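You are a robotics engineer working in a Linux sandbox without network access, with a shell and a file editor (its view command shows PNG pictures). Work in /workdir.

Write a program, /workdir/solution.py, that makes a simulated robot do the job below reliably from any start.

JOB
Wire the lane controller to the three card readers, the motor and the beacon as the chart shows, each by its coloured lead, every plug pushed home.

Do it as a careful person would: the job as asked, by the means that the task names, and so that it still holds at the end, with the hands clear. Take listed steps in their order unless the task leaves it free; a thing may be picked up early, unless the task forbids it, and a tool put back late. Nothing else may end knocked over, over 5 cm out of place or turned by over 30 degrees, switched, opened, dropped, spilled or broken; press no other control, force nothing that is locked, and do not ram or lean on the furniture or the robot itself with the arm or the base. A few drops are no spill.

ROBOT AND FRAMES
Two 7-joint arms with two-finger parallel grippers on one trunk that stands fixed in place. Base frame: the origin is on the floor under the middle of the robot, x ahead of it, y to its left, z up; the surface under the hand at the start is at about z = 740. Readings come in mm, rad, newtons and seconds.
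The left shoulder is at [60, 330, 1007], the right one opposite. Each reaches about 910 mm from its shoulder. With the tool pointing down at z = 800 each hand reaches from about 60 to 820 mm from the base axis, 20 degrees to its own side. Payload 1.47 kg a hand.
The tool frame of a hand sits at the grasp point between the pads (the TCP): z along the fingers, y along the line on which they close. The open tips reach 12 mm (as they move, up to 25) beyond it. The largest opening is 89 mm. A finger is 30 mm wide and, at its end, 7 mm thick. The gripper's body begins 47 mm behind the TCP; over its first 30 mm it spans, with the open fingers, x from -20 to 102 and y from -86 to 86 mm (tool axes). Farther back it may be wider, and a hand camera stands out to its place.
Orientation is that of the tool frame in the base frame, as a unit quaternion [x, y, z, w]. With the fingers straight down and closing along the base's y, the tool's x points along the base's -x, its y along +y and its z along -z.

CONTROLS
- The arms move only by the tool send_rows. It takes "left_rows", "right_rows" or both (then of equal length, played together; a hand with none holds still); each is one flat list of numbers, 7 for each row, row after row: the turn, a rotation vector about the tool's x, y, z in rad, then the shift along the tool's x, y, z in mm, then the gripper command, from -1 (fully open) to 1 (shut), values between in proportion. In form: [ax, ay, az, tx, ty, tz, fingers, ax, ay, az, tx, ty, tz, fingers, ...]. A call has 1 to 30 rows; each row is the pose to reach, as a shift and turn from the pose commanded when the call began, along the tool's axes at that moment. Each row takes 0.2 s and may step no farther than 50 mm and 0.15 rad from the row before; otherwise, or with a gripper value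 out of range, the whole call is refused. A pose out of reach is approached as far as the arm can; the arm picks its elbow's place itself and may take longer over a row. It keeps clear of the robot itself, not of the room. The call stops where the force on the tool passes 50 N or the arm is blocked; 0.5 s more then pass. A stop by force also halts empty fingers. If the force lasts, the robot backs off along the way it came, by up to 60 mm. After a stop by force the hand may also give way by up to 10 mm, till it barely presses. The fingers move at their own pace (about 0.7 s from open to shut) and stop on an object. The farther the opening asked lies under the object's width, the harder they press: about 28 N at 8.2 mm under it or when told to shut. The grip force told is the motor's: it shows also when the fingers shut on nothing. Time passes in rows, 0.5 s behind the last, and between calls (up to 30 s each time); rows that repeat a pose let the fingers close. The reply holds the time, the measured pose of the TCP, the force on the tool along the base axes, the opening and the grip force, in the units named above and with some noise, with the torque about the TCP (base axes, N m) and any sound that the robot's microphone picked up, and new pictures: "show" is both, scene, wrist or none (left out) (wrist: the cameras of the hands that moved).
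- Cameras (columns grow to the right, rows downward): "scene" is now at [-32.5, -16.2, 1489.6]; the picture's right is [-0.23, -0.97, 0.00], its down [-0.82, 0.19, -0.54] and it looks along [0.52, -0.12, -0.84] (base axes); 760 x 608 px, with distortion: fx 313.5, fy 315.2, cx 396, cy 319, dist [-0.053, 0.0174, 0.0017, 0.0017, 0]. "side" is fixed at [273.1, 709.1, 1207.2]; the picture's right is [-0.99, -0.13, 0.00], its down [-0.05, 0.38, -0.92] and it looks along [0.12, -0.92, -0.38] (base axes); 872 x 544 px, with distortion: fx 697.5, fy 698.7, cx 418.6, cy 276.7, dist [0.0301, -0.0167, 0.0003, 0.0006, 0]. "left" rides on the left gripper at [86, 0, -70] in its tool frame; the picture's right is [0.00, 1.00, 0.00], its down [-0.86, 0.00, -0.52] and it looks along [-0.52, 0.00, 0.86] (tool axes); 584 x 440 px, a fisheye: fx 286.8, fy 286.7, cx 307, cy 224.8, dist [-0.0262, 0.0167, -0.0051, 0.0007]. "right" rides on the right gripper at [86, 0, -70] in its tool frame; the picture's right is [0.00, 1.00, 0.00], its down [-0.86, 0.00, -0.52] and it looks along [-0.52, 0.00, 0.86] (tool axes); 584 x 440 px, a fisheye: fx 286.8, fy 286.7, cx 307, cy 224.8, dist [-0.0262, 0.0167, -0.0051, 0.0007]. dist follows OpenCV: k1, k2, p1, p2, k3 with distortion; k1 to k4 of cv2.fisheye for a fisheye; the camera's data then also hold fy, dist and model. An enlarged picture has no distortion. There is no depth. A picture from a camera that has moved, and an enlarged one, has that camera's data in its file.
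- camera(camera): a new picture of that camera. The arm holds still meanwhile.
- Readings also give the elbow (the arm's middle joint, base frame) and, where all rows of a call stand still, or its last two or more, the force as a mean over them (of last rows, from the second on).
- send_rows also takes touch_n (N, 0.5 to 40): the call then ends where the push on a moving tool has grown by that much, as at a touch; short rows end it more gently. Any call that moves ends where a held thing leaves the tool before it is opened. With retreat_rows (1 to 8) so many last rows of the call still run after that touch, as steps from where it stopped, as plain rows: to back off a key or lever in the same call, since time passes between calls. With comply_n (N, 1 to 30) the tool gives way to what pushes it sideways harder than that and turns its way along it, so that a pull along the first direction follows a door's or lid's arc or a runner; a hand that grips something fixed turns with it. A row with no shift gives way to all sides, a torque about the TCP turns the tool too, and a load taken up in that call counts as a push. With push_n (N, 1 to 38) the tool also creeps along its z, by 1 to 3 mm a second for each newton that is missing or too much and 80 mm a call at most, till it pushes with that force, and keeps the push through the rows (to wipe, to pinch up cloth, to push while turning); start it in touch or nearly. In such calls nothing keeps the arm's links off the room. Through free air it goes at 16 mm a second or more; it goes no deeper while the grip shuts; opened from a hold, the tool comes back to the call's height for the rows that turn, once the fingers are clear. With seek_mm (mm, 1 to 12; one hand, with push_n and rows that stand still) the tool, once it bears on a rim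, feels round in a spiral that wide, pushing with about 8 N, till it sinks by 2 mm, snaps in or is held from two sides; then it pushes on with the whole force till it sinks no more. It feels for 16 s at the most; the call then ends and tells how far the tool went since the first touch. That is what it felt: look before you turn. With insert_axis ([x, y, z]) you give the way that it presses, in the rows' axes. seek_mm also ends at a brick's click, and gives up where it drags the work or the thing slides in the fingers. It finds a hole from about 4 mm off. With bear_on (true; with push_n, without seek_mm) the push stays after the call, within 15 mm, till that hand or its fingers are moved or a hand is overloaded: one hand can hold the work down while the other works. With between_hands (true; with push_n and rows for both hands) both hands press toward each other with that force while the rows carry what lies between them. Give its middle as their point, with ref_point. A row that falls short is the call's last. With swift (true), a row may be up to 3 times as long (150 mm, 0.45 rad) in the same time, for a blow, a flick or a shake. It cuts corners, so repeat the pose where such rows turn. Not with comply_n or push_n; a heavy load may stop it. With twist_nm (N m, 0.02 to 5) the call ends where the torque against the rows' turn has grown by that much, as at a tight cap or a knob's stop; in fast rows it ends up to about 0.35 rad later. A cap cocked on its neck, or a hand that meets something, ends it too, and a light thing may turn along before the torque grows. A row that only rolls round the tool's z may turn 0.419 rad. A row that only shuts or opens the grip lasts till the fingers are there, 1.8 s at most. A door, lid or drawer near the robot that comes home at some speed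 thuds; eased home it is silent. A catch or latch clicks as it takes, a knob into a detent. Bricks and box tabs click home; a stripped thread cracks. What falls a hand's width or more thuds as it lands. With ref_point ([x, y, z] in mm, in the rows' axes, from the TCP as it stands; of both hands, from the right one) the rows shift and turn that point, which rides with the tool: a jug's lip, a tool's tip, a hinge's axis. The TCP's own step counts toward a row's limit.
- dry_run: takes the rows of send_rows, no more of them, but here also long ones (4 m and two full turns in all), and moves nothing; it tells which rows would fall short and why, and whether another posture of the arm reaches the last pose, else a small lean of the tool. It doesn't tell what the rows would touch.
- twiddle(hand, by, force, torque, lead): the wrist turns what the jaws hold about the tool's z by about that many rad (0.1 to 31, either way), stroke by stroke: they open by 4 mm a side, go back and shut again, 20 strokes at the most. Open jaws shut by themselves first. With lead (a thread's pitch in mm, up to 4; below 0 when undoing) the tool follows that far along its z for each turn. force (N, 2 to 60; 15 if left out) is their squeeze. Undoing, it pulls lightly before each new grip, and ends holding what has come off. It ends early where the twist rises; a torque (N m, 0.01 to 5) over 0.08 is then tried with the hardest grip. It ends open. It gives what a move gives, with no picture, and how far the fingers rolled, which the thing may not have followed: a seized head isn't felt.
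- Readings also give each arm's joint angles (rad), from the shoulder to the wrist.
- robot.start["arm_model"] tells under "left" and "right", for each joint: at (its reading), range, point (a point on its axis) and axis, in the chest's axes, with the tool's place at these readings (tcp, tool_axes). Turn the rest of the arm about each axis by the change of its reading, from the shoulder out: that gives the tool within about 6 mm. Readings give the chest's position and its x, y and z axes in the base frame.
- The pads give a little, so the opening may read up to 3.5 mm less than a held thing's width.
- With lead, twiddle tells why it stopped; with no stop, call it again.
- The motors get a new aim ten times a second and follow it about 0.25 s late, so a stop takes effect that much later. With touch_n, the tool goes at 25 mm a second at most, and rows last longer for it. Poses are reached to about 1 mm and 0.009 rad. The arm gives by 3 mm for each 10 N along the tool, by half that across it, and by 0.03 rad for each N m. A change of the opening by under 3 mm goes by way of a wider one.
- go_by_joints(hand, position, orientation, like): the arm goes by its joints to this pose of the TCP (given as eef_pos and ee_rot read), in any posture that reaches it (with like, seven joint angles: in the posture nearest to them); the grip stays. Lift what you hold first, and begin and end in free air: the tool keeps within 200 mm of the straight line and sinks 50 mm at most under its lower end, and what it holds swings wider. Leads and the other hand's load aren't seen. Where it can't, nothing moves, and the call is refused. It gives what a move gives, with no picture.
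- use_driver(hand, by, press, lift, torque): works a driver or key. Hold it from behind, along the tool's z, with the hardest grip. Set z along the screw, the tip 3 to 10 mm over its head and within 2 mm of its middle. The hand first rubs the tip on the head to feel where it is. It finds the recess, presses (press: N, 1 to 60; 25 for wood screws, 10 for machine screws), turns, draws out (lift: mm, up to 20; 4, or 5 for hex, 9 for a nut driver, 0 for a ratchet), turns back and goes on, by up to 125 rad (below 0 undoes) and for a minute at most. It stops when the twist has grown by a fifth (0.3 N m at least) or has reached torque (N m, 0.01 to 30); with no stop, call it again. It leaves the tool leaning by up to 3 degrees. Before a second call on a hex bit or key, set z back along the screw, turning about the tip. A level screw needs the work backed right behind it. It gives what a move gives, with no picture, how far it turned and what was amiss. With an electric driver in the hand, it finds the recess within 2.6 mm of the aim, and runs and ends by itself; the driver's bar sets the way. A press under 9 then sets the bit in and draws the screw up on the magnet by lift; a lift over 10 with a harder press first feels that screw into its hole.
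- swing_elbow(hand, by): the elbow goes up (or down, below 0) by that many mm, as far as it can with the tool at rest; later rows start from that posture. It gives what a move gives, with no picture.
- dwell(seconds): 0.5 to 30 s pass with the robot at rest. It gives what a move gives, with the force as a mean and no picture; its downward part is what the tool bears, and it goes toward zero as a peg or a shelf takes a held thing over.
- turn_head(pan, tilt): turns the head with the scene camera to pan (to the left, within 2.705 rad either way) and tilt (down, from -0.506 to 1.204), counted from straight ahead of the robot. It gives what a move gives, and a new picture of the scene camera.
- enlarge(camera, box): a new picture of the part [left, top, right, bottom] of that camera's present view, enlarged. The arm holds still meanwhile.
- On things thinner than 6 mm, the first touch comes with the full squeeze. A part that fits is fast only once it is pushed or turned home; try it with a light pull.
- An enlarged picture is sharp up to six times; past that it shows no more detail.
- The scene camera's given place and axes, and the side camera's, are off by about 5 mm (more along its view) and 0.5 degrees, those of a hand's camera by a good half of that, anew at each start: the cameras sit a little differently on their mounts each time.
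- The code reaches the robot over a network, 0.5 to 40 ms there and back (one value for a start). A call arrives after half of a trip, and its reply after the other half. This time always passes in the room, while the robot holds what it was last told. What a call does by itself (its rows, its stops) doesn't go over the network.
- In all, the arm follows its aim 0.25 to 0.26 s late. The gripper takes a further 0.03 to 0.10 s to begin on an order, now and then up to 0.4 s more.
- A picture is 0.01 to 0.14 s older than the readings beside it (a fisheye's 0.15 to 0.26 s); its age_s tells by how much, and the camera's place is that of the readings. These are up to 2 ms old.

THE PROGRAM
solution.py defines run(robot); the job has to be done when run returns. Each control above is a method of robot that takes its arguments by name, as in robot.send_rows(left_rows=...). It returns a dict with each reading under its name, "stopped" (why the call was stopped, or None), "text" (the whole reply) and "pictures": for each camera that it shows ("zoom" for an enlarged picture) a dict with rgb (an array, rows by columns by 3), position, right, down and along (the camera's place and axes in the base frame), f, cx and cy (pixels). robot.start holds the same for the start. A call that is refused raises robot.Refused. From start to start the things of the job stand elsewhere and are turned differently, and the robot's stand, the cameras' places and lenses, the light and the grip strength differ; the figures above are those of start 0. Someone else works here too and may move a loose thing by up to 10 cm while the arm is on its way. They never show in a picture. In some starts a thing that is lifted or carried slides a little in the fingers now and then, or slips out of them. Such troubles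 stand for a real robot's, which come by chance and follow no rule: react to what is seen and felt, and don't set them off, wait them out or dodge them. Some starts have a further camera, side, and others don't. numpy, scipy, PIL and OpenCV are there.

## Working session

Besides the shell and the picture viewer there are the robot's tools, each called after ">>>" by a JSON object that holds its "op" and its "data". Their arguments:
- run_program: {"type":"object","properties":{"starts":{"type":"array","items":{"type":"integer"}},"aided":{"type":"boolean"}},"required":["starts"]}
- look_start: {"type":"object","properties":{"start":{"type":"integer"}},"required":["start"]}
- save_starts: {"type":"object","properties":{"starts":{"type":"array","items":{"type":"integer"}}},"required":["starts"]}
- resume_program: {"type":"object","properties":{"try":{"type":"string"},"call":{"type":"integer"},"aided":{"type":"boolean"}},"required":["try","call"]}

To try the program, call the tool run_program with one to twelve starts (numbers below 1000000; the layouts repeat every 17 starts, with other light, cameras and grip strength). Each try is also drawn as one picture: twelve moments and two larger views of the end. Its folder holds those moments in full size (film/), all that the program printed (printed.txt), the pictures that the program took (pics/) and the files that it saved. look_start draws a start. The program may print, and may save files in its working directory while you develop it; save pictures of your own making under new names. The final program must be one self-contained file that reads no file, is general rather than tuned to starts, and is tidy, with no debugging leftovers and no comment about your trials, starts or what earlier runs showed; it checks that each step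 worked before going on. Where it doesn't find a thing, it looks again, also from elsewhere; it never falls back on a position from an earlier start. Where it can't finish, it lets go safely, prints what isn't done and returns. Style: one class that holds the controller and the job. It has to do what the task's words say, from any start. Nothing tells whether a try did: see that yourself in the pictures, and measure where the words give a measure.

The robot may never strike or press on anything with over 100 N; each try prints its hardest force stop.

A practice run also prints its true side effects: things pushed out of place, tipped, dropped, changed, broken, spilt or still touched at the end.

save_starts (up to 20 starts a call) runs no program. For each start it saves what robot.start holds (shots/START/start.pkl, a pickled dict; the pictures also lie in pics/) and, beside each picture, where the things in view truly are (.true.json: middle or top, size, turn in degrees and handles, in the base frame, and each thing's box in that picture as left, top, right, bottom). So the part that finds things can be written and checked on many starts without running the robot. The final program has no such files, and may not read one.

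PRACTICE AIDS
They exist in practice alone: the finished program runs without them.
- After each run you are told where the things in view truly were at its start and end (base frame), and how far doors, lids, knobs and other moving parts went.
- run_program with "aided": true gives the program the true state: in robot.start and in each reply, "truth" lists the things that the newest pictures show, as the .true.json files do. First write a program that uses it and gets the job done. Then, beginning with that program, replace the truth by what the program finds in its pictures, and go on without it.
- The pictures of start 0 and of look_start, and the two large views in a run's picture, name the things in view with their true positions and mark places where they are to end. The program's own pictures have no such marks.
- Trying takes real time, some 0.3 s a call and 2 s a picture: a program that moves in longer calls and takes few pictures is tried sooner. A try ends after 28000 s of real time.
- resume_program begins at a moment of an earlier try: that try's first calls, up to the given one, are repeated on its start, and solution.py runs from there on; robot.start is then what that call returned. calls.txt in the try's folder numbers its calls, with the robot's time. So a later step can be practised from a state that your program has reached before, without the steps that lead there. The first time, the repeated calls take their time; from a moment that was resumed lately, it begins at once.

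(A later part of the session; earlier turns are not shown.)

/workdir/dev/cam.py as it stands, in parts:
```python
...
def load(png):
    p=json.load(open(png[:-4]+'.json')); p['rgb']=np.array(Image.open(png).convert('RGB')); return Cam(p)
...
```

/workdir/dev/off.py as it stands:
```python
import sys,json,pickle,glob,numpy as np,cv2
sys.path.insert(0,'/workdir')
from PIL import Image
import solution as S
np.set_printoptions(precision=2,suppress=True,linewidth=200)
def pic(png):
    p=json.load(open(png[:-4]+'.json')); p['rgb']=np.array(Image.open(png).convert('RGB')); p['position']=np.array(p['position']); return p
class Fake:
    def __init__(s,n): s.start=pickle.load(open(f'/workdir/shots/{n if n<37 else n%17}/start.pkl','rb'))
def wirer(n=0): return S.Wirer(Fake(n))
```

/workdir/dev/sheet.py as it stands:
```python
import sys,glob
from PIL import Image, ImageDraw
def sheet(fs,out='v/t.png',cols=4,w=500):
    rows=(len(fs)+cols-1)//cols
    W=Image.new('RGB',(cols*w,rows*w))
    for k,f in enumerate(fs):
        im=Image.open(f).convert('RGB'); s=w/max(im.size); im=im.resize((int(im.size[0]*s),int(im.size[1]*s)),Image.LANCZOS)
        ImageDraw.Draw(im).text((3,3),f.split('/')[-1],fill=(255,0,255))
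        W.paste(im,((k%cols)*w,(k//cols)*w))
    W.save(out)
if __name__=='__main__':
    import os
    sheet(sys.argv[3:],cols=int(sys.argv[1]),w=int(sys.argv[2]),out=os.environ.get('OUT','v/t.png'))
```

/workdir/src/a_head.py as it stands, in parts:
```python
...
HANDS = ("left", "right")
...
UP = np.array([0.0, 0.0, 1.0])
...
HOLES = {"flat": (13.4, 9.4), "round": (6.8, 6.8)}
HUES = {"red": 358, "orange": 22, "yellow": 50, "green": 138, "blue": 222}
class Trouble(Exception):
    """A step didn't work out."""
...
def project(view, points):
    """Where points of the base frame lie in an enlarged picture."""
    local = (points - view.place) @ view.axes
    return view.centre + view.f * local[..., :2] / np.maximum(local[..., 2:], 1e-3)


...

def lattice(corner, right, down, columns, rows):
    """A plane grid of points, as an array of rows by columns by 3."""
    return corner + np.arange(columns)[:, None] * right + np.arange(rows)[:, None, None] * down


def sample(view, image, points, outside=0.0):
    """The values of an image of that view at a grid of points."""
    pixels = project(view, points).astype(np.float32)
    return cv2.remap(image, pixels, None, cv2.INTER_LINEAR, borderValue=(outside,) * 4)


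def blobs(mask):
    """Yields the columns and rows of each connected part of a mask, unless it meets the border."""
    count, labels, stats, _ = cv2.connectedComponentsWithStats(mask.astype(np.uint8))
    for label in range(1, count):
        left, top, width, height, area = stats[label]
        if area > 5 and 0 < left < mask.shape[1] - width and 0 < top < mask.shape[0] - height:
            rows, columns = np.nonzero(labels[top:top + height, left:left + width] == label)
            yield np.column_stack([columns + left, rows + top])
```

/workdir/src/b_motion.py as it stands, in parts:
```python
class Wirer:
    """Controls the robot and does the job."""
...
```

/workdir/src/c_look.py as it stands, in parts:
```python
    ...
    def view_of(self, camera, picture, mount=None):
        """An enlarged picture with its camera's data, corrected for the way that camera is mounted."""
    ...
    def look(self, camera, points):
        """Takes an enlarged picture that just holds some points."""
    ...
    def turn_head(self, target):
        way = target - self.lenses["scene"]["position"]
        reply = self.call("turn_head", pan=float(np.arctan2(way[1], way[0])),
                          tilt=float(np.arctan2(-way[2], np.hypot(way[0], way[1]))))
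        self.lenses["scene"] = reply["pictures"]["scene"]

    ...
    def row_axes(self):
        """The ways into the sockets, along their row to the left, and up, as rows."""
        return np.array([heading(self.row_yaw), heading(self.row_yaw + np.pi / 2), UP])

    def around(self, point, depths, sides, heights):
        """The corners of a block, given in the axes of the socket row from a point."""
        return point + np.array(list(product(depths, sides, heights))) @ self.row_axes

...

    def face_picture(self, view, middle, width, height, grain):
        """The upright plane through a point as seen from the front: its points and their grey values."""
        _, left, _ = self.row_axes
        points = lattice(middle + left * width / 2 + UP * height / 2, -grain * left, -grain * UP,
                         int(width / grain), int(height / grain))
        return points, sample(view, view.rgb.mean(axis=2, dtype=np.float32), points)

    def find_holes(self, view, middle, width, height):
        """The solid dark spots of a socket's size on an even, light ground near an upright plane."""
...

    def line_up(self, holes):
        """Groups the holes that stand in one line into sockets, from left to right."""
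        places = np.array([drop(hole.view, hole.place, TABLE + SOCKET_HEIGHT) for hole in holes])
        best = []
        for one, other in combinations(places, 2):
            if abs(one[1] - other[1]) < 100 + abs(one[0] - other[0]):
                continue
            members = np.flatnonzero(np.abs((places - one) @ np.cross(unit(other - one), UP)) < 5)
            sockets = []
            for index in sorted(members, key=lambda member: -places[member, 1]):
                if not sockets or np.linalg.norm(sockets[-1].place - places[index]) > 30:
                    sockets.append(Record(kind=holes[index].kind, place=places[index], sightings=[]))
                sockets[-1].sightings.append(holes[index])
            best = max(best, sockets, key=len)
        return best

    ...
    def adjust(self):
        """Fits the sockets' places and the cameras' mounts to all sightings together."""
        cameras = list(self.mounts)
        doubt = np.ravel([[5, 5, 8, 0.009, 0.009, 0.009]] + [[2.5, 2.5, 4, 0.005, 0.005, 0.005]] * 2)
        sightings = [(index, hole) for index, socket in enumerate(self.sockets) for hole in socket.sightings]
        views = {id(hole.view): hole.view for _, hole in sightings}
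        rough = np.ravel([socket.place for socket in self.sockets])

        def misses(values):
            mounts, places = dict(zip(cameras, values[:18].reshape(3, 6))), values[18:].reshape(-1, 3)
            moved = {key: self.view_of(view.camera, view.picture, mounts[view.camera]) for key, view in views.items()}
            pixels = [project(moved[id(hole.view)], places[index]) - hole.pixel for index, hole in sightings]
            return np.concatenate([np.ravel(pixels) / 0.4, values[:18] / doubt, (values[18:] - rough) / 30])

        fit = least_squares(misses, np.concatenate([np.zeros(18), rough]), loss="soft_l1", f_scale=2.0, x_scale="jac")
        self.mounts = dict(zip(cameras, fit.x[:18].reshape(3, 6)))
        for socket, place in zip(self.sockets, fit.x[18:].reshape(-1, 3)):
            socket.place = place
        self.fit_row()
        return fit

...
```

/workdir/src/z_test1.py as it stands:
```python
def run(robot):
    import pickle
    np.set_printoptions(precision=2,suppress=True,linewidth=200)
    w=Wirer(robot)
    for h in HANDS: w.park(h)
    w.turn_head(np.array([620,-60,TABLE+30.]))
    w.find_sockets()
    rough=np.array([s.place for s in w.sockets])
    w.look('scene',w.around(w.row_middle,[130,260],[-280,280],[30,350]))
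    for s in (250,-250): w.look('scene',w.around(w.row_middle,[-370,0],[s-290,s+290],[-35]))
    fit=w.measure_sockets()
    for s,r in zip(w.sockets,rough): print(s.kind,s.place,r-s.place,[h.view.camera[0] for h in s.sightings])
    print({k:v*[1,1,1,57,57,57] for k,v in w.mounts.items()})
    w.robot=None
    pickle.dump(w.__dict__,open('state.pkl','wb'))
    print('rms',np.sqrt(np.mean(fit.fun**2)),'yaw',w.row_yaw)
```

View /workdir/v/t.png

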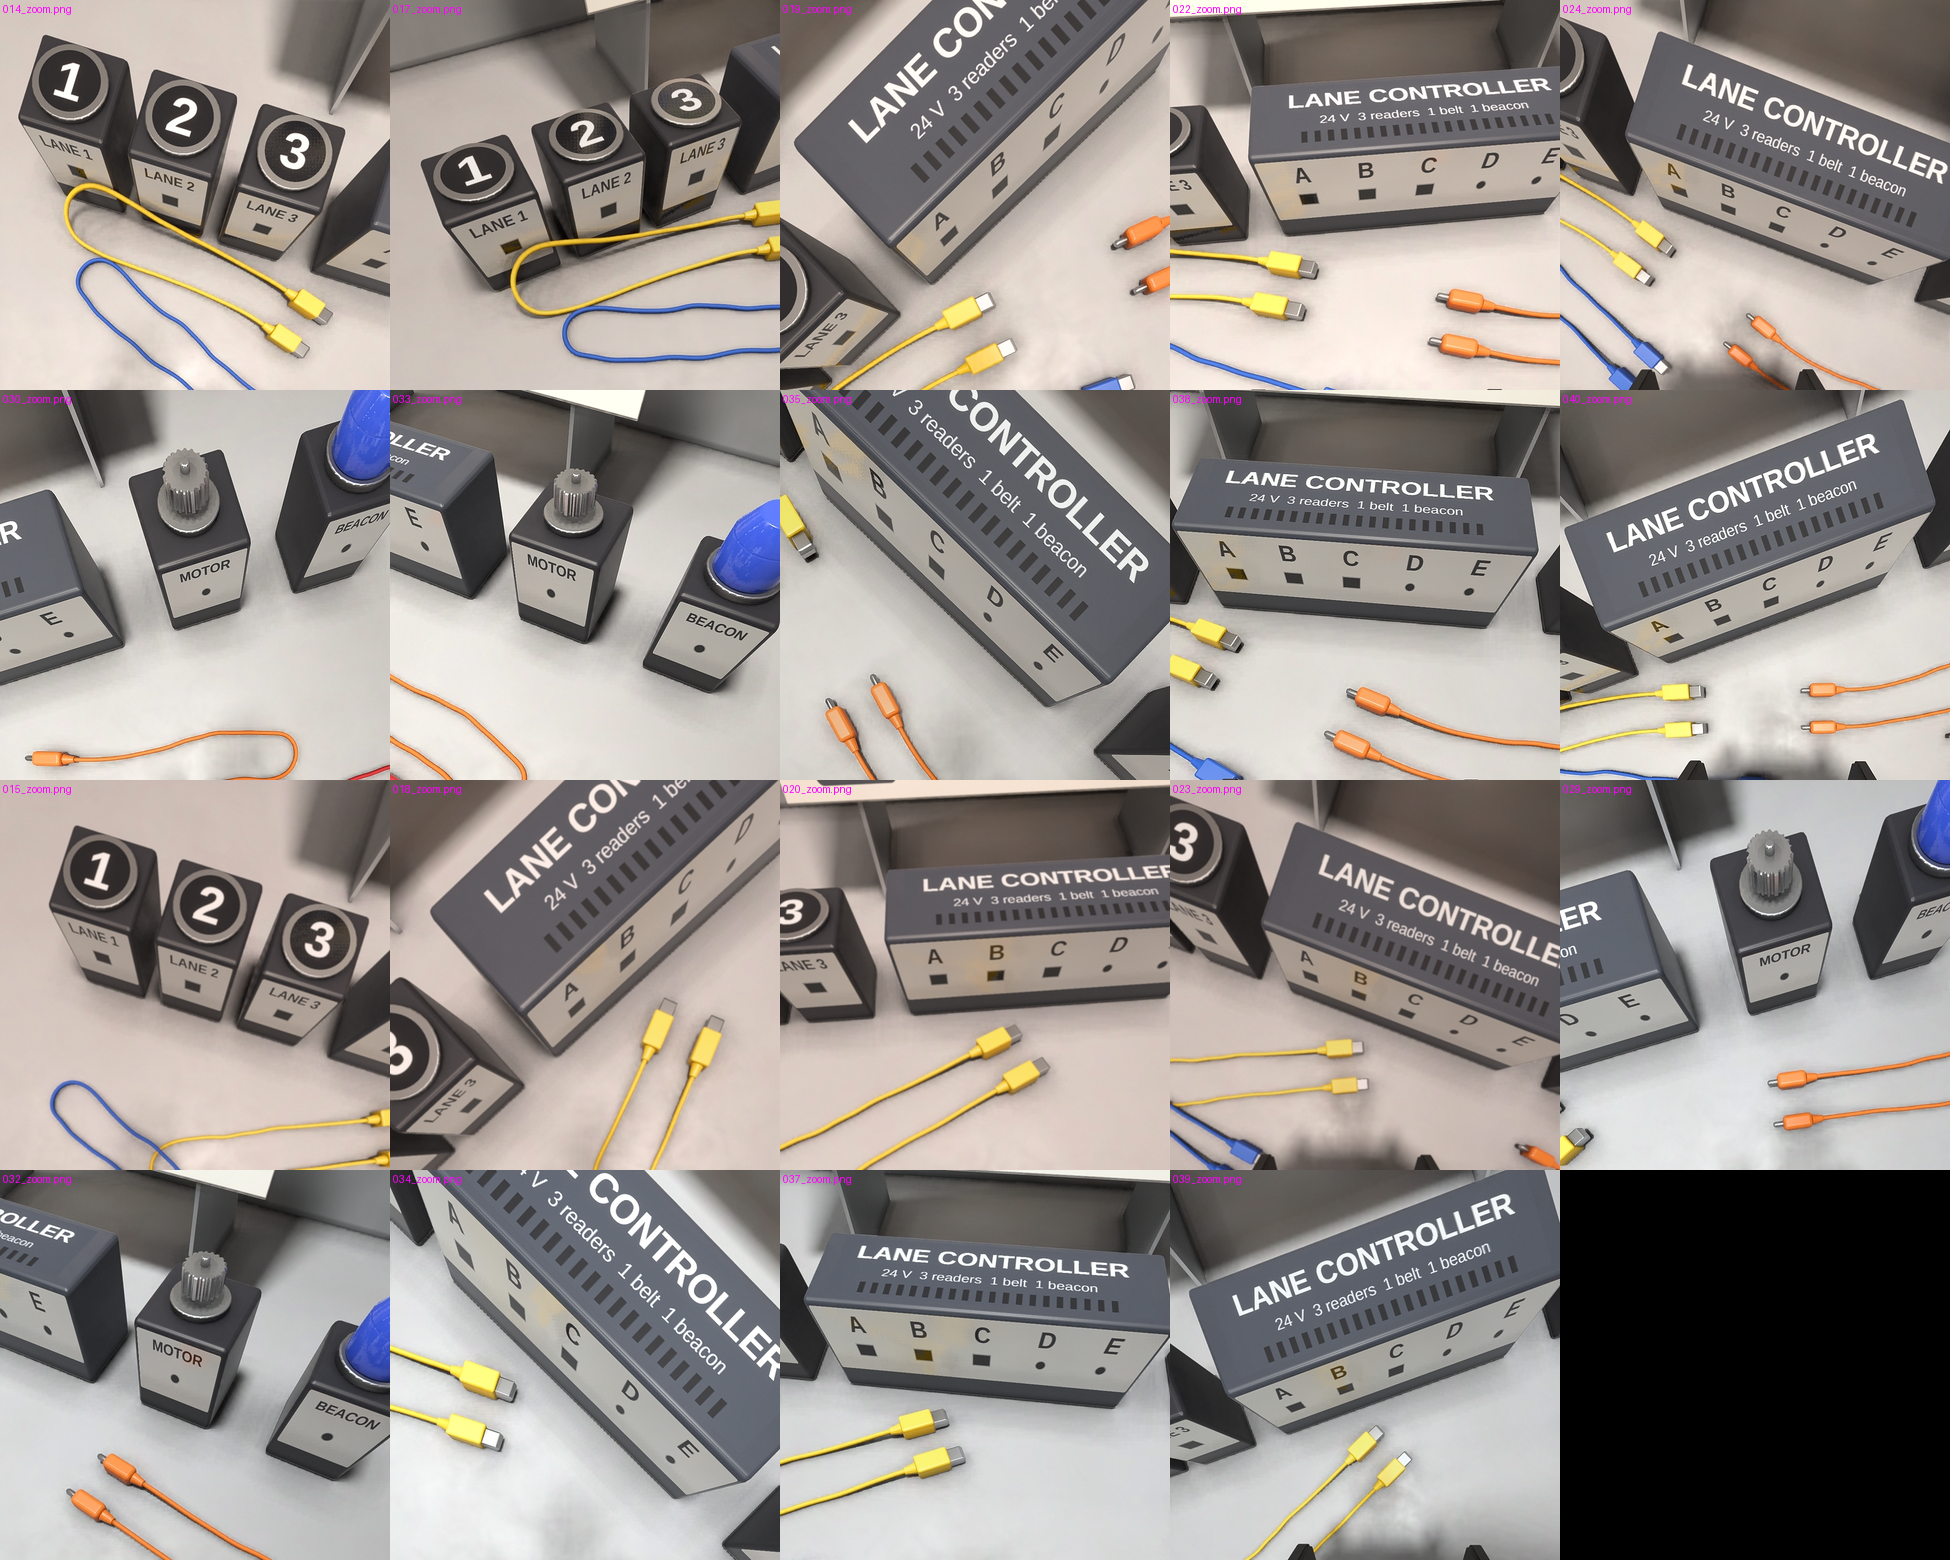

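```bash
cd /workdir; cat >> dev/off.py <<'E'
def state(run):
    w=S.Wirer.__new__(S.Wirer); w.__dict__=pickle.load(open(run+'/state.pkl','rb')); return w
E
python3 - <<'E'
import sys,time; sys.path.insert(0,'dev')
from off import *
for n in (3,5,6):
    w=state(f'runs/009_start{n}')
    views={}
    for k,s in enumerate(w.sockets):
        for h in s.sightings:
            v=w.view_of(h.view.camera,h.view.picture)
            views.setdefault(id(h.view),[h.view.camera,round(v.f)]).append((k,np.round(S.project(v,s.place)-h.pixel,1).tolist()))
    for v in views.values(): print(v)
    print()
w=state('runs/009_start6')
v=w.view_of('left',pic('runs/009_start6/pics/014_zoom.png'))
t=time.time(); hs=w.find_holes(v,w.sockets[1].place,360,80); print(time.time()-t)
o=[]
for k in ('014','017'):
    v=w.view_of('left',pic(f'runs/009_start6/pics/{k}_zoom.png'))
    pts,g=w.face_picture(v,w.sockets[1].place,260,80,0.25); o.append(S.sample(v,v.rgb,pts))
Image.fromarray(np.vstack(o)).save('v/t.png')
v=w.view_of('scene',pic('runs/009_start6/pics/006_zoom.png'))
t=time.time(); hs=w.find_holes(v,np.array([650,-70,780.]),650,440); print(time.time()-t)
E
```

```text
['scene', 1285, (0, [-0.1, 0.1]), (1, [0.1, -0.0])]
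['left', 344, (0, [0.1, 0.3]), (1, [-0.0, 0.4]), (2, [-0.2, 0.2])]
['left', 391, (0, [-0.2, -0.3]), (1, [-0.3, -0.3]), (2, [-0.0, -0.2])]
['scene', 1369, (2, [0.0, 0.0]), (3, [-0.2, -0.1]), (4, [-0.0, -0.0]), (5, [0.2, -0.0]), (6, [0.2, -0.1]), (7, [-0.0, -0.1]), (8, [-0.1, 0.1])]
['left', 372, (2, [-0.0, -0.1]), (3, [-0.3, -0.1]), (4, [-0.3, -0.0]), (5, [-0.4, 0.0])]
['left', 385, (3, [-0.1, -0.2]), (4, [-0.0, -0.2]), (5, [0.1, -0.1]), (6, [-0.1, -0.1]), (7, [-0.1, -0.2])]
['left', 276, (3, [0.7, 0.5]), (4, [0.7, 0.3]), (5, [0.6, 0.2]), (6, [0.4, 0.1]), (7, [0.3, 0.0])]
['right', 381, (3, [-0.3, -0.2]), (4, [-0.2, -0.3]), (5, [-0.3, -0.5]), (6, [-0.1, -0.4]), (7, [-0.3, -0.3])]
['right', 384, (3, [-0.1, 0.3]), (4, [0.0, 0.4]), (5, [0.1, 0.3]), (6, [0.1, 0.4]), (7, [0.2, 0.3])]
['right', 274, (3, [0.3, -0.0]), (4, [0.3, 0.1]), (5, [0.2, 0.2]), (6, [0.0, 0.2]), (7, [-0.1, 0.4])]
['right', 349, (7, [0.3, -0.2]), (8, [0.1, -0.0]), (9, [-0.0, 0.1])]
['right', 391, (7, [-0.0, -0.2]), (8, [0.0, -0.1]), (9, [0.1, -0.1])]
['scene', 1314, (8, [-0.0, 0.0]), (9, [-0.0, 0.1])]

['scene', 1284, (0, [-0.1, -0.1]), (1, [0.1, -0.1]), (2, [-0.0, -0.1])]
['left', 342, (0, [0.0, 0.1]), (1, [-0.1, 0.1]), (2, [-0.1, 0.2])]
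['scene', 1370, (2, [-0.1, -0.1]), (3, [-0.1, 0.2]), (4, [-0.1, 0.1]), (5, [0.1, 0.2]), (6, [0.1, 0.1]), (7, [0.1, -0.1]), (8, [0.0, -0.0])]
['left', 382, (2, [0.1, -0.4]), (3, [-0.1, -0.3]), (4, [-0.1, -0.4]), (5, [-0.2, -0.2]), (6, [-0.2, -0.3])]
['left', 393, (2, [-0.3, 0.1]), (3, [0.1, 0.3]), (4, [-0.0, 0.3]), (5, [0.3, 0.2]), (6, [0.4, -0.1])]
['left', 273, (3, [0.5, 0.4]), (4, [0.2, 0.3]), (5, [-0.0, 0.2]), (6, [-0.1, 0.0]), (7, [-0.1, -0.1])]
['right', 386, (3, [-0.2, -0.3]), (4, [-0.2, -0.1]), (5, [0.3, 0.0]), (6, [0.1, 0.0]), (7, [0.1, -0.2])]
['right', 276, (3, [-0.3, 0.2]), (4, [-0.2, 0.1]), (5, [-0.1, 0.4]), (6, [-0.2, 0.5]), (7, [0.1, 0.3])]
['right', 385, (5, [0.1, -0.6]), (6, [0.0, -0.3]), (7, [-0.0, -0.1])]
['right', 348, (6, [0.1, 0.1]), (7, [0.0, 0.0]), (8, [-0.1, 0.4]), (9, [-0.0, 0.3])]
['scene', 1307, (8, [-0.0, 0.0]), (9, [-0.1, -0.2])]
['right', 386, (8, [0.3, -0.3]), (9, [0.2, -0.1])]

['scene', 1282, (0, [0.0, 0.0]), (1, [0.2, 0.1]), (2, [-0.3, 0.0]), (3, [-0.1, -0.0])]
['left', 345, (1, [-0.1, 0.4]), (2, [-0.2, 0.2])]
['left', 392, (1, [-0.3, -0.4]), (2, [-0.1, -0.3])]
['left', 378, (2, [0.2, -0.2]), (3, [0.3, -0.7]), (4, [0.3, -0.6]), (5, [0.3, -0.4])]
['scene', 1363, (3, [-0.1, -0.1]), (4, [0.1, 0.0]), (5, [0.1, -0.0]), (6, [0.1, -0.2]), (7, [-0.1, 0.0]), (8, [0.0, -0.0]), (9, [-0.0, 0.0])]
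['left', 396, (3, [-0.2, 0.4]), (4, [-0.2, 0.3]), (5, [-0.1, 0.5]), (6, [0.2, -0.1]), (7, [-0.0, 0.0])]
['left', 270, (3, [-0.3, 0.5]), (4, [-0.2, 0.3]), (5, [-0.1, 0.3]), (6, [0.0, 0.1]), (7, [0.2, 0.0])]
['right', 379, (3, [0.9, -0.1]), (4, [0.7, -0.1]), (5, [0.6, -0.3]), (6, [0.1, -0.2]), (7, [0.4, -0.0])]
['right', 393, (3, [-0.8, -0.2]), (4, [-0.6, 0.0]), (5, [-0.5, 0.1]), (6, [-0.6, -0.1]), (7, [-0.5, 0.0])]
['right', 269, (3, [-0.1, 0.2]), (4, [-0.4, 0.2]), (5, [-0.4, 0.2]), (6, [0.1, 0.1]), (7, [0.2, 0.0])]
['right', 346, (6, [0.3, 0.3]), (7, [0.1, 0.4]), (8, [-0.0, 0.1]), (9, [0.0, -0.1])]
['right', 392, (7, [0.0, -0.1]), (8, [0.1, -0.1]), (9, [-0.1, 0.0])]
['scene', 1317, (9, [0.0, 0.1])]

0.7384445667266846
12.01365852355957
```

View /workdir/v/t.png

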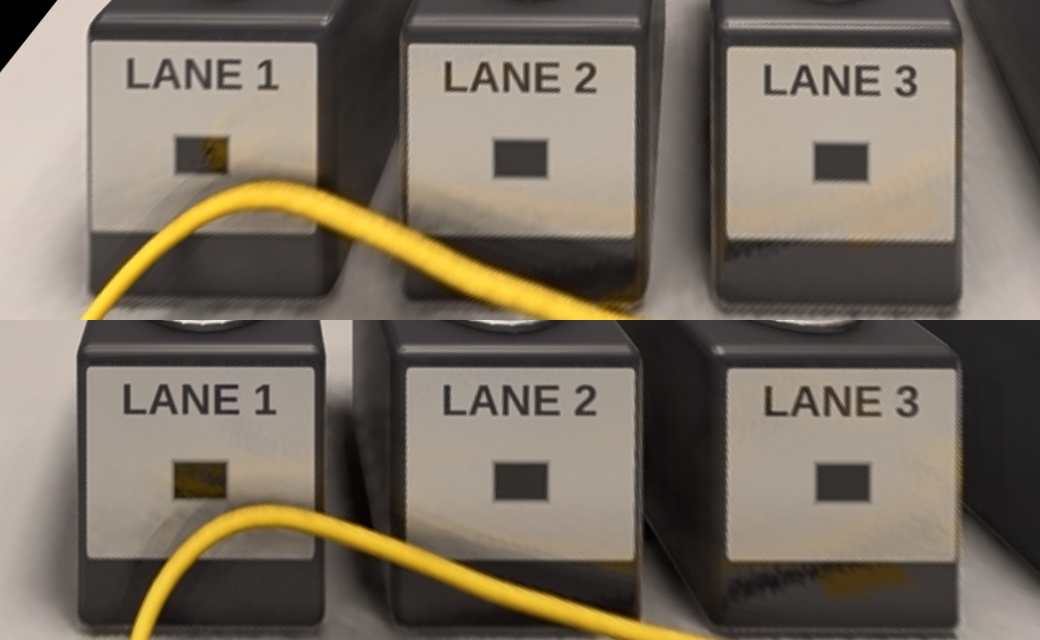

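```bash
cd /workdir; python3 - <<'E'
s=open('src/a_head.py').read()
a=s.index('def lattice'); b=s.index('def blobs')
s=s[:a]+'''def sheet(middle, right, down, width, height, grain):
    """A plane grid round a point; its frame takes [column, row, 1] to the base frame."""
    corner = middle - right * width / 2 - down * height / 2
    return Record(frame=np.column_stack([right * grain, down * grain, corner]), grain=grain,
                  size=(int(width / grain), int(height / grain)))


def on_sheet(grid, cells):
    """The points of the base frame at some columns and rows of a grid."""
    return cells @ grid.frame[:, :2].T + grid.frame[:, 2]


def flatten(view, image, grid):
    """An image of that view as it falls on a plane grid."""
    lens = np.array([[view.f, 0, view.centre[0]], [0, view.f, view.centre[1]], [0, 0, 1]])
    warp = lens @ view.axes.T @ (grid.frame - np.outer(view.place, [0, 0, 1]))
    return cv2.warpPerspective(image, warp, grid.size, flags=cv2.WARP_INVERSE_MAP | cv2.INTER_LINEAR)


'''+s[b:]
s=s.replace('''def blobs(mask):
    """Yields the columns and rows of each connected part of a mask, unless it meets the border."""
    count, labels, stats, _ = cv2.connectedComponentsWithStats(mask.astype(np.uint8))
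    for label in range(1, count):
        left, top, width, height, area = stats[label]
        if area > 5 and 0 < left''','''def blobs(mask, least=5, most=np.inf):
    """Yields the columns and rows of each connected part of a mask, unless it meets the border."""
    count, labels, stats, _ = cv2.connectedComponentsWithStats(mask.astype(np.uint8))
    for label in range(1, count):
        left, top, width, height, area = stats[label]
        if least < area < most and 0 < left''')
open('src/a_head.py','w').write(s)
s=open('src/c_look.py').read()
a=s.index('    def face_picture'); b=s.index('    def line_up')
s=s[:a]+'''    def front(self, view, middle, width, height, grain):
        """The upright plane through a point as seen from the front: its grid and its grey values."""
        grid = sheet(middle, -self.row_axes[1], -UP, width, height, grain)
        return grid, flatten(view, view.rgb.mean(axis=2, dtype=np.float32), grid)

    def find_holes(self, view, middle, width, height):
        """The solid dark spots of a socket's size on an even, light ground near an upright plane."""
        grid, grey = self.front(view, middle, width, height, 0.4)
        grey = cv2.GaussianBlur(grey, (0, 0), 1.0)
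        ground = cv2.morphologyEx(grey.astype(np.uint8), cv2.MORPH_CLOSE, np.ones((45, 45), np.uint8))
        holes = []
        for blob in (blob for share in (0.68, 0.55, 0.45) for blob in blobs(grey < share * ground, 70, 1700)):
            low, high = blob.min(axis=0) - 9, blob.max(axis=0) + 10
            if low.min() < 0 or (high > grid.size).any():
                continue
            patch = grey[low[1]:high[1], low[0]:high[0]]
            rim = np.concatenate([patch[0], patch[-1], patch[:, 0], patch[:, -1]])
            light, dark = np.median(rim), np.percentile(grey[blob[:, 1], blob[:, 0]], 30)
            spot = max(blobs(patch < (light + dark) / 2), key=len, default=None)
            if spot is None or dark > 0.65 * light or np.percentile(rim, 10) < (light + dark) / 2:
                continue
            extent = (np.ptp(spot, axis=0) + 1) * grid.grain
            kind = min(HOLES, key=lambda name: np.abs(np.log(extent / HOLES[name])).max())
            place = on_sheet(grid, spot.mean(axis=0) + low)
            if (np.abs(np.log(extent / HOLES[kind])).max() < 0.35
                    and len(spot) > 0.93 * cv2.contourArea(cv2.convexHull(spot))
                    and all(np.linalg.norm(place - hole.place) > 3 for hole in holes)):
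                holes.append(Record(kind=kind, place=place, view=view, pixel=project(view, place)))
        return holes

'''+s[b:]
open('src/c_look.py','w').write(s)
E
cat src/a_head.py src/b_motion.py src/c_look.py src/z_test1.py > solution.py
python3 - <<'E'
import sys,time; sys.path.insert(0,'dev')
from off import *
w=state('runs/009_start6')
for k in ('014','017'):
    v=w.view_of('left',pic(f'runs/009_start6/pics/{k}_zoom.png'))
    t=time.time(); hs=w.find_holes(v,w.sockets[1].place,360,80); print(time.time()-t,[(h.kind,h.place) for h in hs])
v=w.view_of('scene',pic('runs/009_start6/pics/006_zoom.png'))
t=time.time(); hs=w.find_holes(v,np.array([650,-70,780.]),650,440); print(time.time()-t,len(hs))
E
python3 dev/sheet.py 2 760 runs/009_start[3456]/pics/00[89]_zoom.png; ls runs/009_start[3456]/pics/00[89]_zoom.png
```

```text
0.036034584045410156 [('flat', array([714.66, 300.73, 780.02])), ('flat', array([715.09, 220.49, 779.07]))]
0.03077411651611328 [('flat', array([714.66, 300.55, 779.4 ])), ('flat', array([715.1 , 220.13, 779.02]))]
1.3023581504821777 12
runs/009_start3/pics/008_zoom.png
runs/009_start3/pics/009_zoom.png
runs/009_start4/pics/009_zoom.png
runs/009_start5/pics/009_zoom.png
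runs/009_start6/pics/009_zoom.png
```

View /workdir/v/t.png

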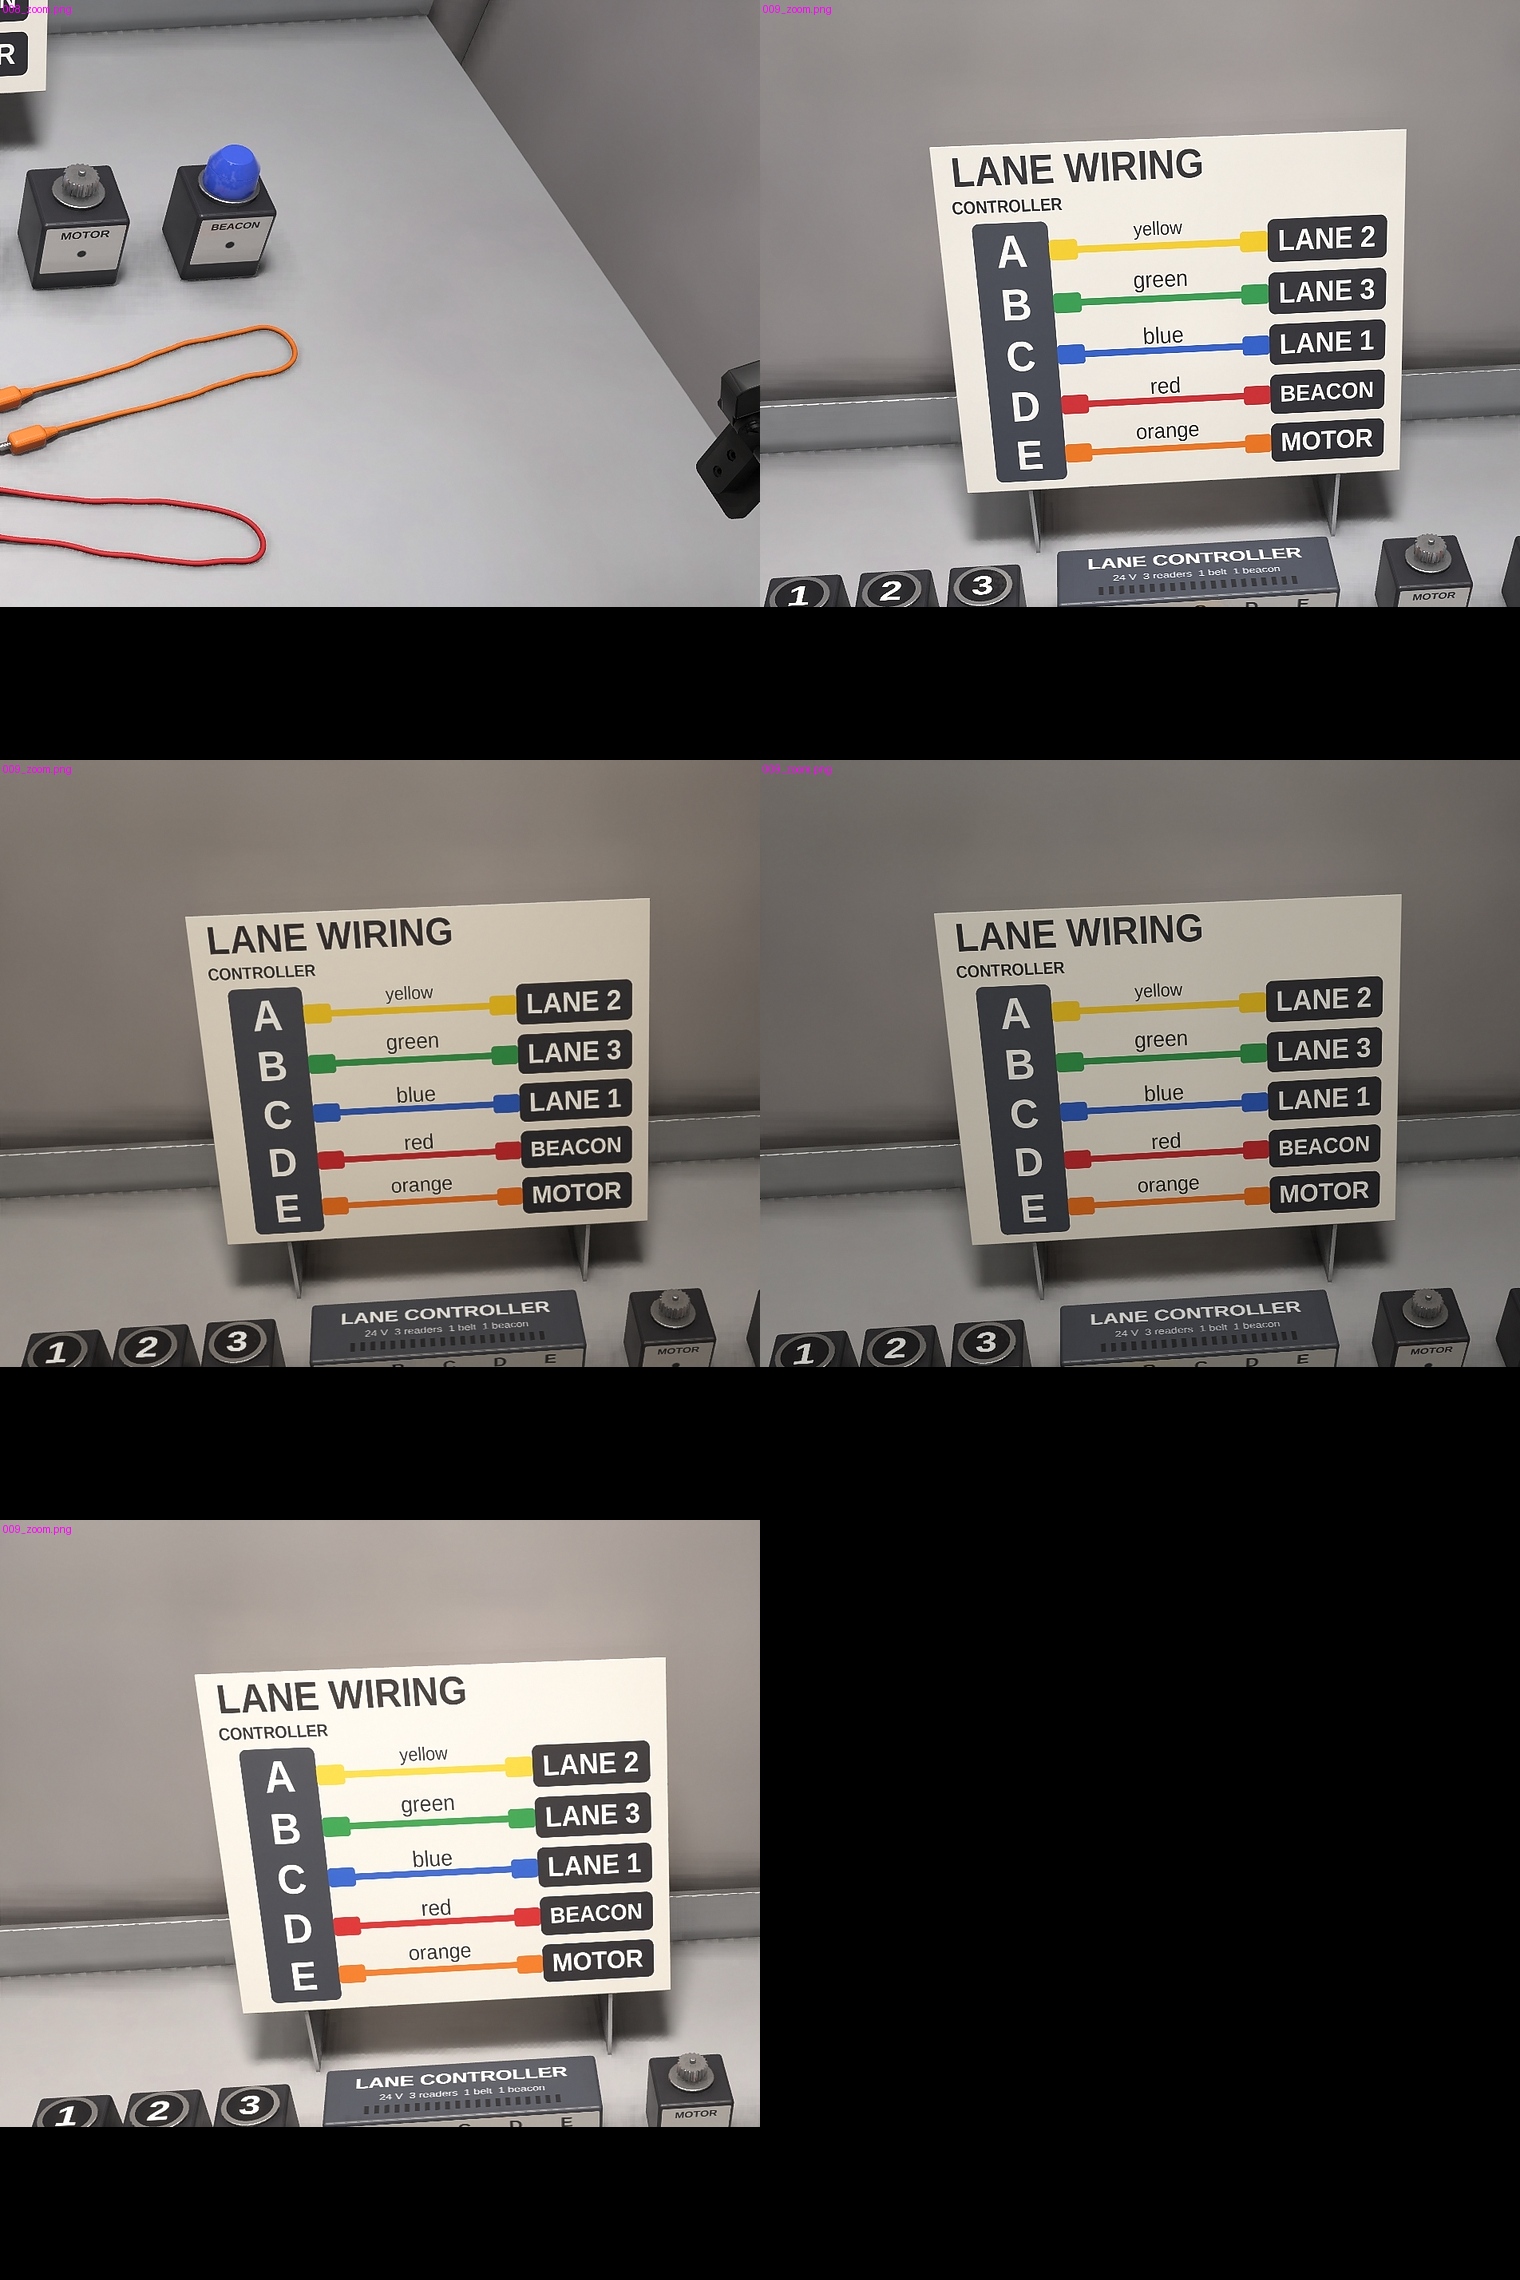

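```bash
cd /workdir; python3 - <<'E'
s=open('src/c_look.py').read()
a=s.index('        holes = []\n        for blob in'); b=s.index('    def line_up')
s=s[:a]+'''        spots = []
        for share in (0.7, 0.62, 0.54, 0.46, 0.38):
            for blob in blobs(grey < share * ground, 70, 1700):
                extent = (np.ptp(blob, axis=0) + 1) * grid.grain
                misfit, kind = min((np.abs(np.log(extent / size)).max(), kind) for kind, size in HOLES.items())
                low, high = np.maximum(blob.min(axis=0) - 9, 0), blob.max(axis=0) + 10
                patch = grey[low[1]:high[1], low[0]:high[0]]
                rim = np.concatenate([patch[0], patch[-1], patch[:, 0], patch[:, -1]])
                dark = np.percentile(grey[blob[:, 1], blob[:, 0]], 30)
                if (misfit < 0.35 and dark < min(0.65 * np.median(rim), 0.8 * np.percentile(rim, 10))
                        and len(blob) > 0.95 * cv2.contourArea(cv2.convexHull(blob))):
                    spots.append((misfit, kind, on_sheet(grid, blob.mean(axis=0))))
        holes = []
        for _, kind, place in sorted(spots, key=lambda spot: spot[0]):
            if all(np.linalg.norm(place - hole.place) > 6 for hole in holes):
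                holes.append(Record(kind=kind, place=place, view=view, pixel=project(view, place)))
        return holes

'''+s[b:]
s=s.replace('''            return np.concatenate([np.ravel(pixels) / 0.4, values[:18] / doubt, (values[18:] - rough) / 30])
''','''            kinks = np.diff(np.diff(places[:, ::2], axis=0) / np.diff(places[:, 1:2], axis=0), axis=0)
            return np.concatenate([np.ravel(pixels) / 0.4, values[:18] / doubt, np.ravel(kinks) / 0.01])
''').replace('''"""Fits the sockets' places and the cameras' mounts to all sightings together."""''','''"""Fits the cameras' mounts and the sockets, in a nearly straight row, to all sightings together."""''')
open('src/c_look.py','w').write(s)
s=open('src/a_head.py').read()
s+='''def colours(rgb):
    """For each lead's colour, how surely each pixel shows it, from 0 to 1."""
    rgb = rgb.astype(np.float32)
    ground = np.median(rgb[rgb.mean(axis=2) >= np.median(rgb)], axis=0)
    hue, saturation, value = cv2.split(cv2.cvtColor(rgb / ground, cv2.COLOR_RGB2HSV))
    strength = np.clip((saturation - 0.2) / 0.25, 0, 1) * np.clip((saturation * value - 0.1) / 0.12, 0, 1)
    gaps = np.abs((hue - np.reshape(list(HUES.values()), (-1, 1, 1)) + 180) % 360 - 180)
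    return {colour: strength * (gap == gaps.min(axis=0)) * (gap < 35) for colour, gap in zip(HUES, gaps)}


def lettering(grey):
    """The light lettering that stands free in a picture, in a standard size and contrast."""
    grey = cv2.normalize(grey, None, 0, 255, cv2.NORM_MINMAX, cv2.CV_8U)
    level, _ = cv2.threshold(grey, 0, 255, cv2.THRESH_OTSU)
    letters = list(blobs(grey > level, 25))
    if not letters:
        return np.zeros((24, 120))
    tallest = max(np.ptp(letter[:, 1]) for letter in letters)
    left, top, width, height = cv2.boundingRect(
        np.vstack([letter for letter in letters if np.ptp(letter[:, 1]) > 0.6 * tallest]).astype(np.int32))
    word = cv2.resize(grey[top:top + height, left:left + width].astype(np.float32), (120, 24))
    word = cv2.GaussianBlur(word, (0, 0), 1.5)
    return (word - word.mean()) / (word.std() + 1e-6)


'''
open('src/a_head.py','w').write(s)
E
cat > src/d_chart.py <<'E'
    # ---- The chart

    def label_of(self, socket):
        """The lettering on the plate above a socket, as a mean over the pictures that show it."""
        views = [hole.view for hole in socket.sightings]
        views = [view for view in views if view.camera in HANDS] or views
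        plates = [self.front(self.view_of(view.camera, view.picture), socket.place + 19 * UP, 52, 17, 0.25)[1]
                  for view in views]
        return lettering(-np.mean([plate for plate in plates if plate.min() > 0] or plates, axis=0))

    def chart_ends(self, view):
        """For each colour, the lettering at the two ends of its line on the chart."""
        lines = {}
        for colour, share in colours(view.rgb).items():
            line = max(blobs(share > 0.5), key=lambda blob: np.ptp(blob[:, 0]), default=None)
            if line is None or np.ptp(line[:, 0]) < 80:
                return {}
            across = line[:, 0]
            lines[colour] = [line[across < across.min() + 5].mean(axis=0), line[across > across.max() - 5].mean(axis=0)]
        order = sorted(lines, key=lambda colour: lines[colour][0][1])
        warp, _ = cv2.findHomography(np.reshape([lines[colour] for colour in order], (-1, 2)),
                                     np.array([[x, 30.0 + 60 * row] for row in range(len(order)) for x in (110, 350)]))
        chart = cv2.warpPerspective(view.rgb.min(axis=2), warp, (510, 60 * len(order)))
        return {colour: [lettering(row[:, :104]), lettering(row[:, 356:])]
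                for colour, row in zip(order, np.split(chart, len(order)))}

    def match_chart(self, view):
        """The two sockets of each lead, by the likeness of the chart's lettering to that on their plates."""
        ends = self.chart_ends(view)
        if not ends:
            return None
        words = np.array([word for pair in ends.values() for word in pair])
        products = words[:, None] * np.array([self.label_of(socket) for socket in self.sockets])
        likeness = (products.mean(axis=(2, 3)) + products[..., -24:].mean(axis=(2, 3))) / 2
        rows, chosen = linear_sum_assignment(-likeness)
        pairs = {colour: [self.sockets[index] for index in pair] for colour, pair in zip(ends, chosen.reshape(-1, 2))}
        self.likeness = likeness
        if likeness[rows, chosen].mean() > 0.55 and all(one.kind == other.kind for one, other in pairs.values()):
            return pairs
        return None

    def read_chart(self):
        """Reads the chart behind the sockets; looks wider, and with the head turned to it, if that fails."""
        for shift, span in ((0, 280), (0, 380), (180, 330), (-180, 330)):
            middle = self.around(self.row_middle, [190], [shift], [170])[0]
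            if span > 300:
                self.turn_head(middle)
            pairs = self.match_chart(self.look("scene", self.around(middle, [-60, 60], [-span, span], [-140, 140])))
            if pairs:
                return pairs
        raise Trouble("the chart couldn't be read")

E
cat src/a_head.py src/b_motion.py src/c_look.py src/d_chart.py src/z_test1.py > solution.py
python3 - <<'E'
import sys,time; sys.path.insert(0,'dev')
from off import *
w=state('runs/009_start6')
for k in ('014','017'):
    v=w.view_of('left',pic(f'runs/009_start6/pics/{k}_zoom.png'))
    t=time.time(); hs=w.find_holes(v,w.sockets[1].place,360,80); print(time.time()-t,[(h.kind,h.place) for h in hs])
o=[]
for n in (3,4,5,6):
    w=state(f'runs/009_start{n}')
    w.adjust()
    print(np.array([s.place for s in w.sockets]).T)
    v=w.view_of('scene',pic(f'runs/009_start{n}/pics/009_zoom.png'))
    p=w.match_chart(v)
    print({c:[w.sockets.index(s) for s in q] for c,q in p.items()}); 
    if n==5: print(w.likeness)
    o.append(np.hstack([w.label_of(s) for s in w.sockets])); o.append(np.hstack([x for q in w.chart_ends(v).values() for x in q]))
Image.fromarray(np.clip(np.vstack(o)*60+128,0,255).astype(np.uint8)).save('v/t.png')
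E
```

```text
0.05451512336730957 [('flat', array([714.66, 300.73, 780.02])), ('flat', array([715.09, 220.57, 779.22])), ('flat', array([714.23, 380.21, 780.67]))]
0.06529974937438965 [('flat', array([714.66, 300.54, 779.41])), ('flat', array([715.1 , 220.14, 779.02])), ('flat', array([714.23, 380.66, 779.49]))]
[[ 714.78  714.48  714.2   714.31  714.31  714.3   714.26  714.18  714.38  714.48]
 [ 280.03  199.64  119.57   21.7   -24.42  -70.46 -116.42 -162.28 -280.31 -400.24]
 [ 779.71  780.02  780.28  780.35  780.27  780.3   780.33  780.39  780.    779.84]]Traceback (most recent call last):
  File "<stdin>", line 14, in <module>
ValueError: The truth value of an array with more than one element is ambiguous. Use a.any() or a.all()
```

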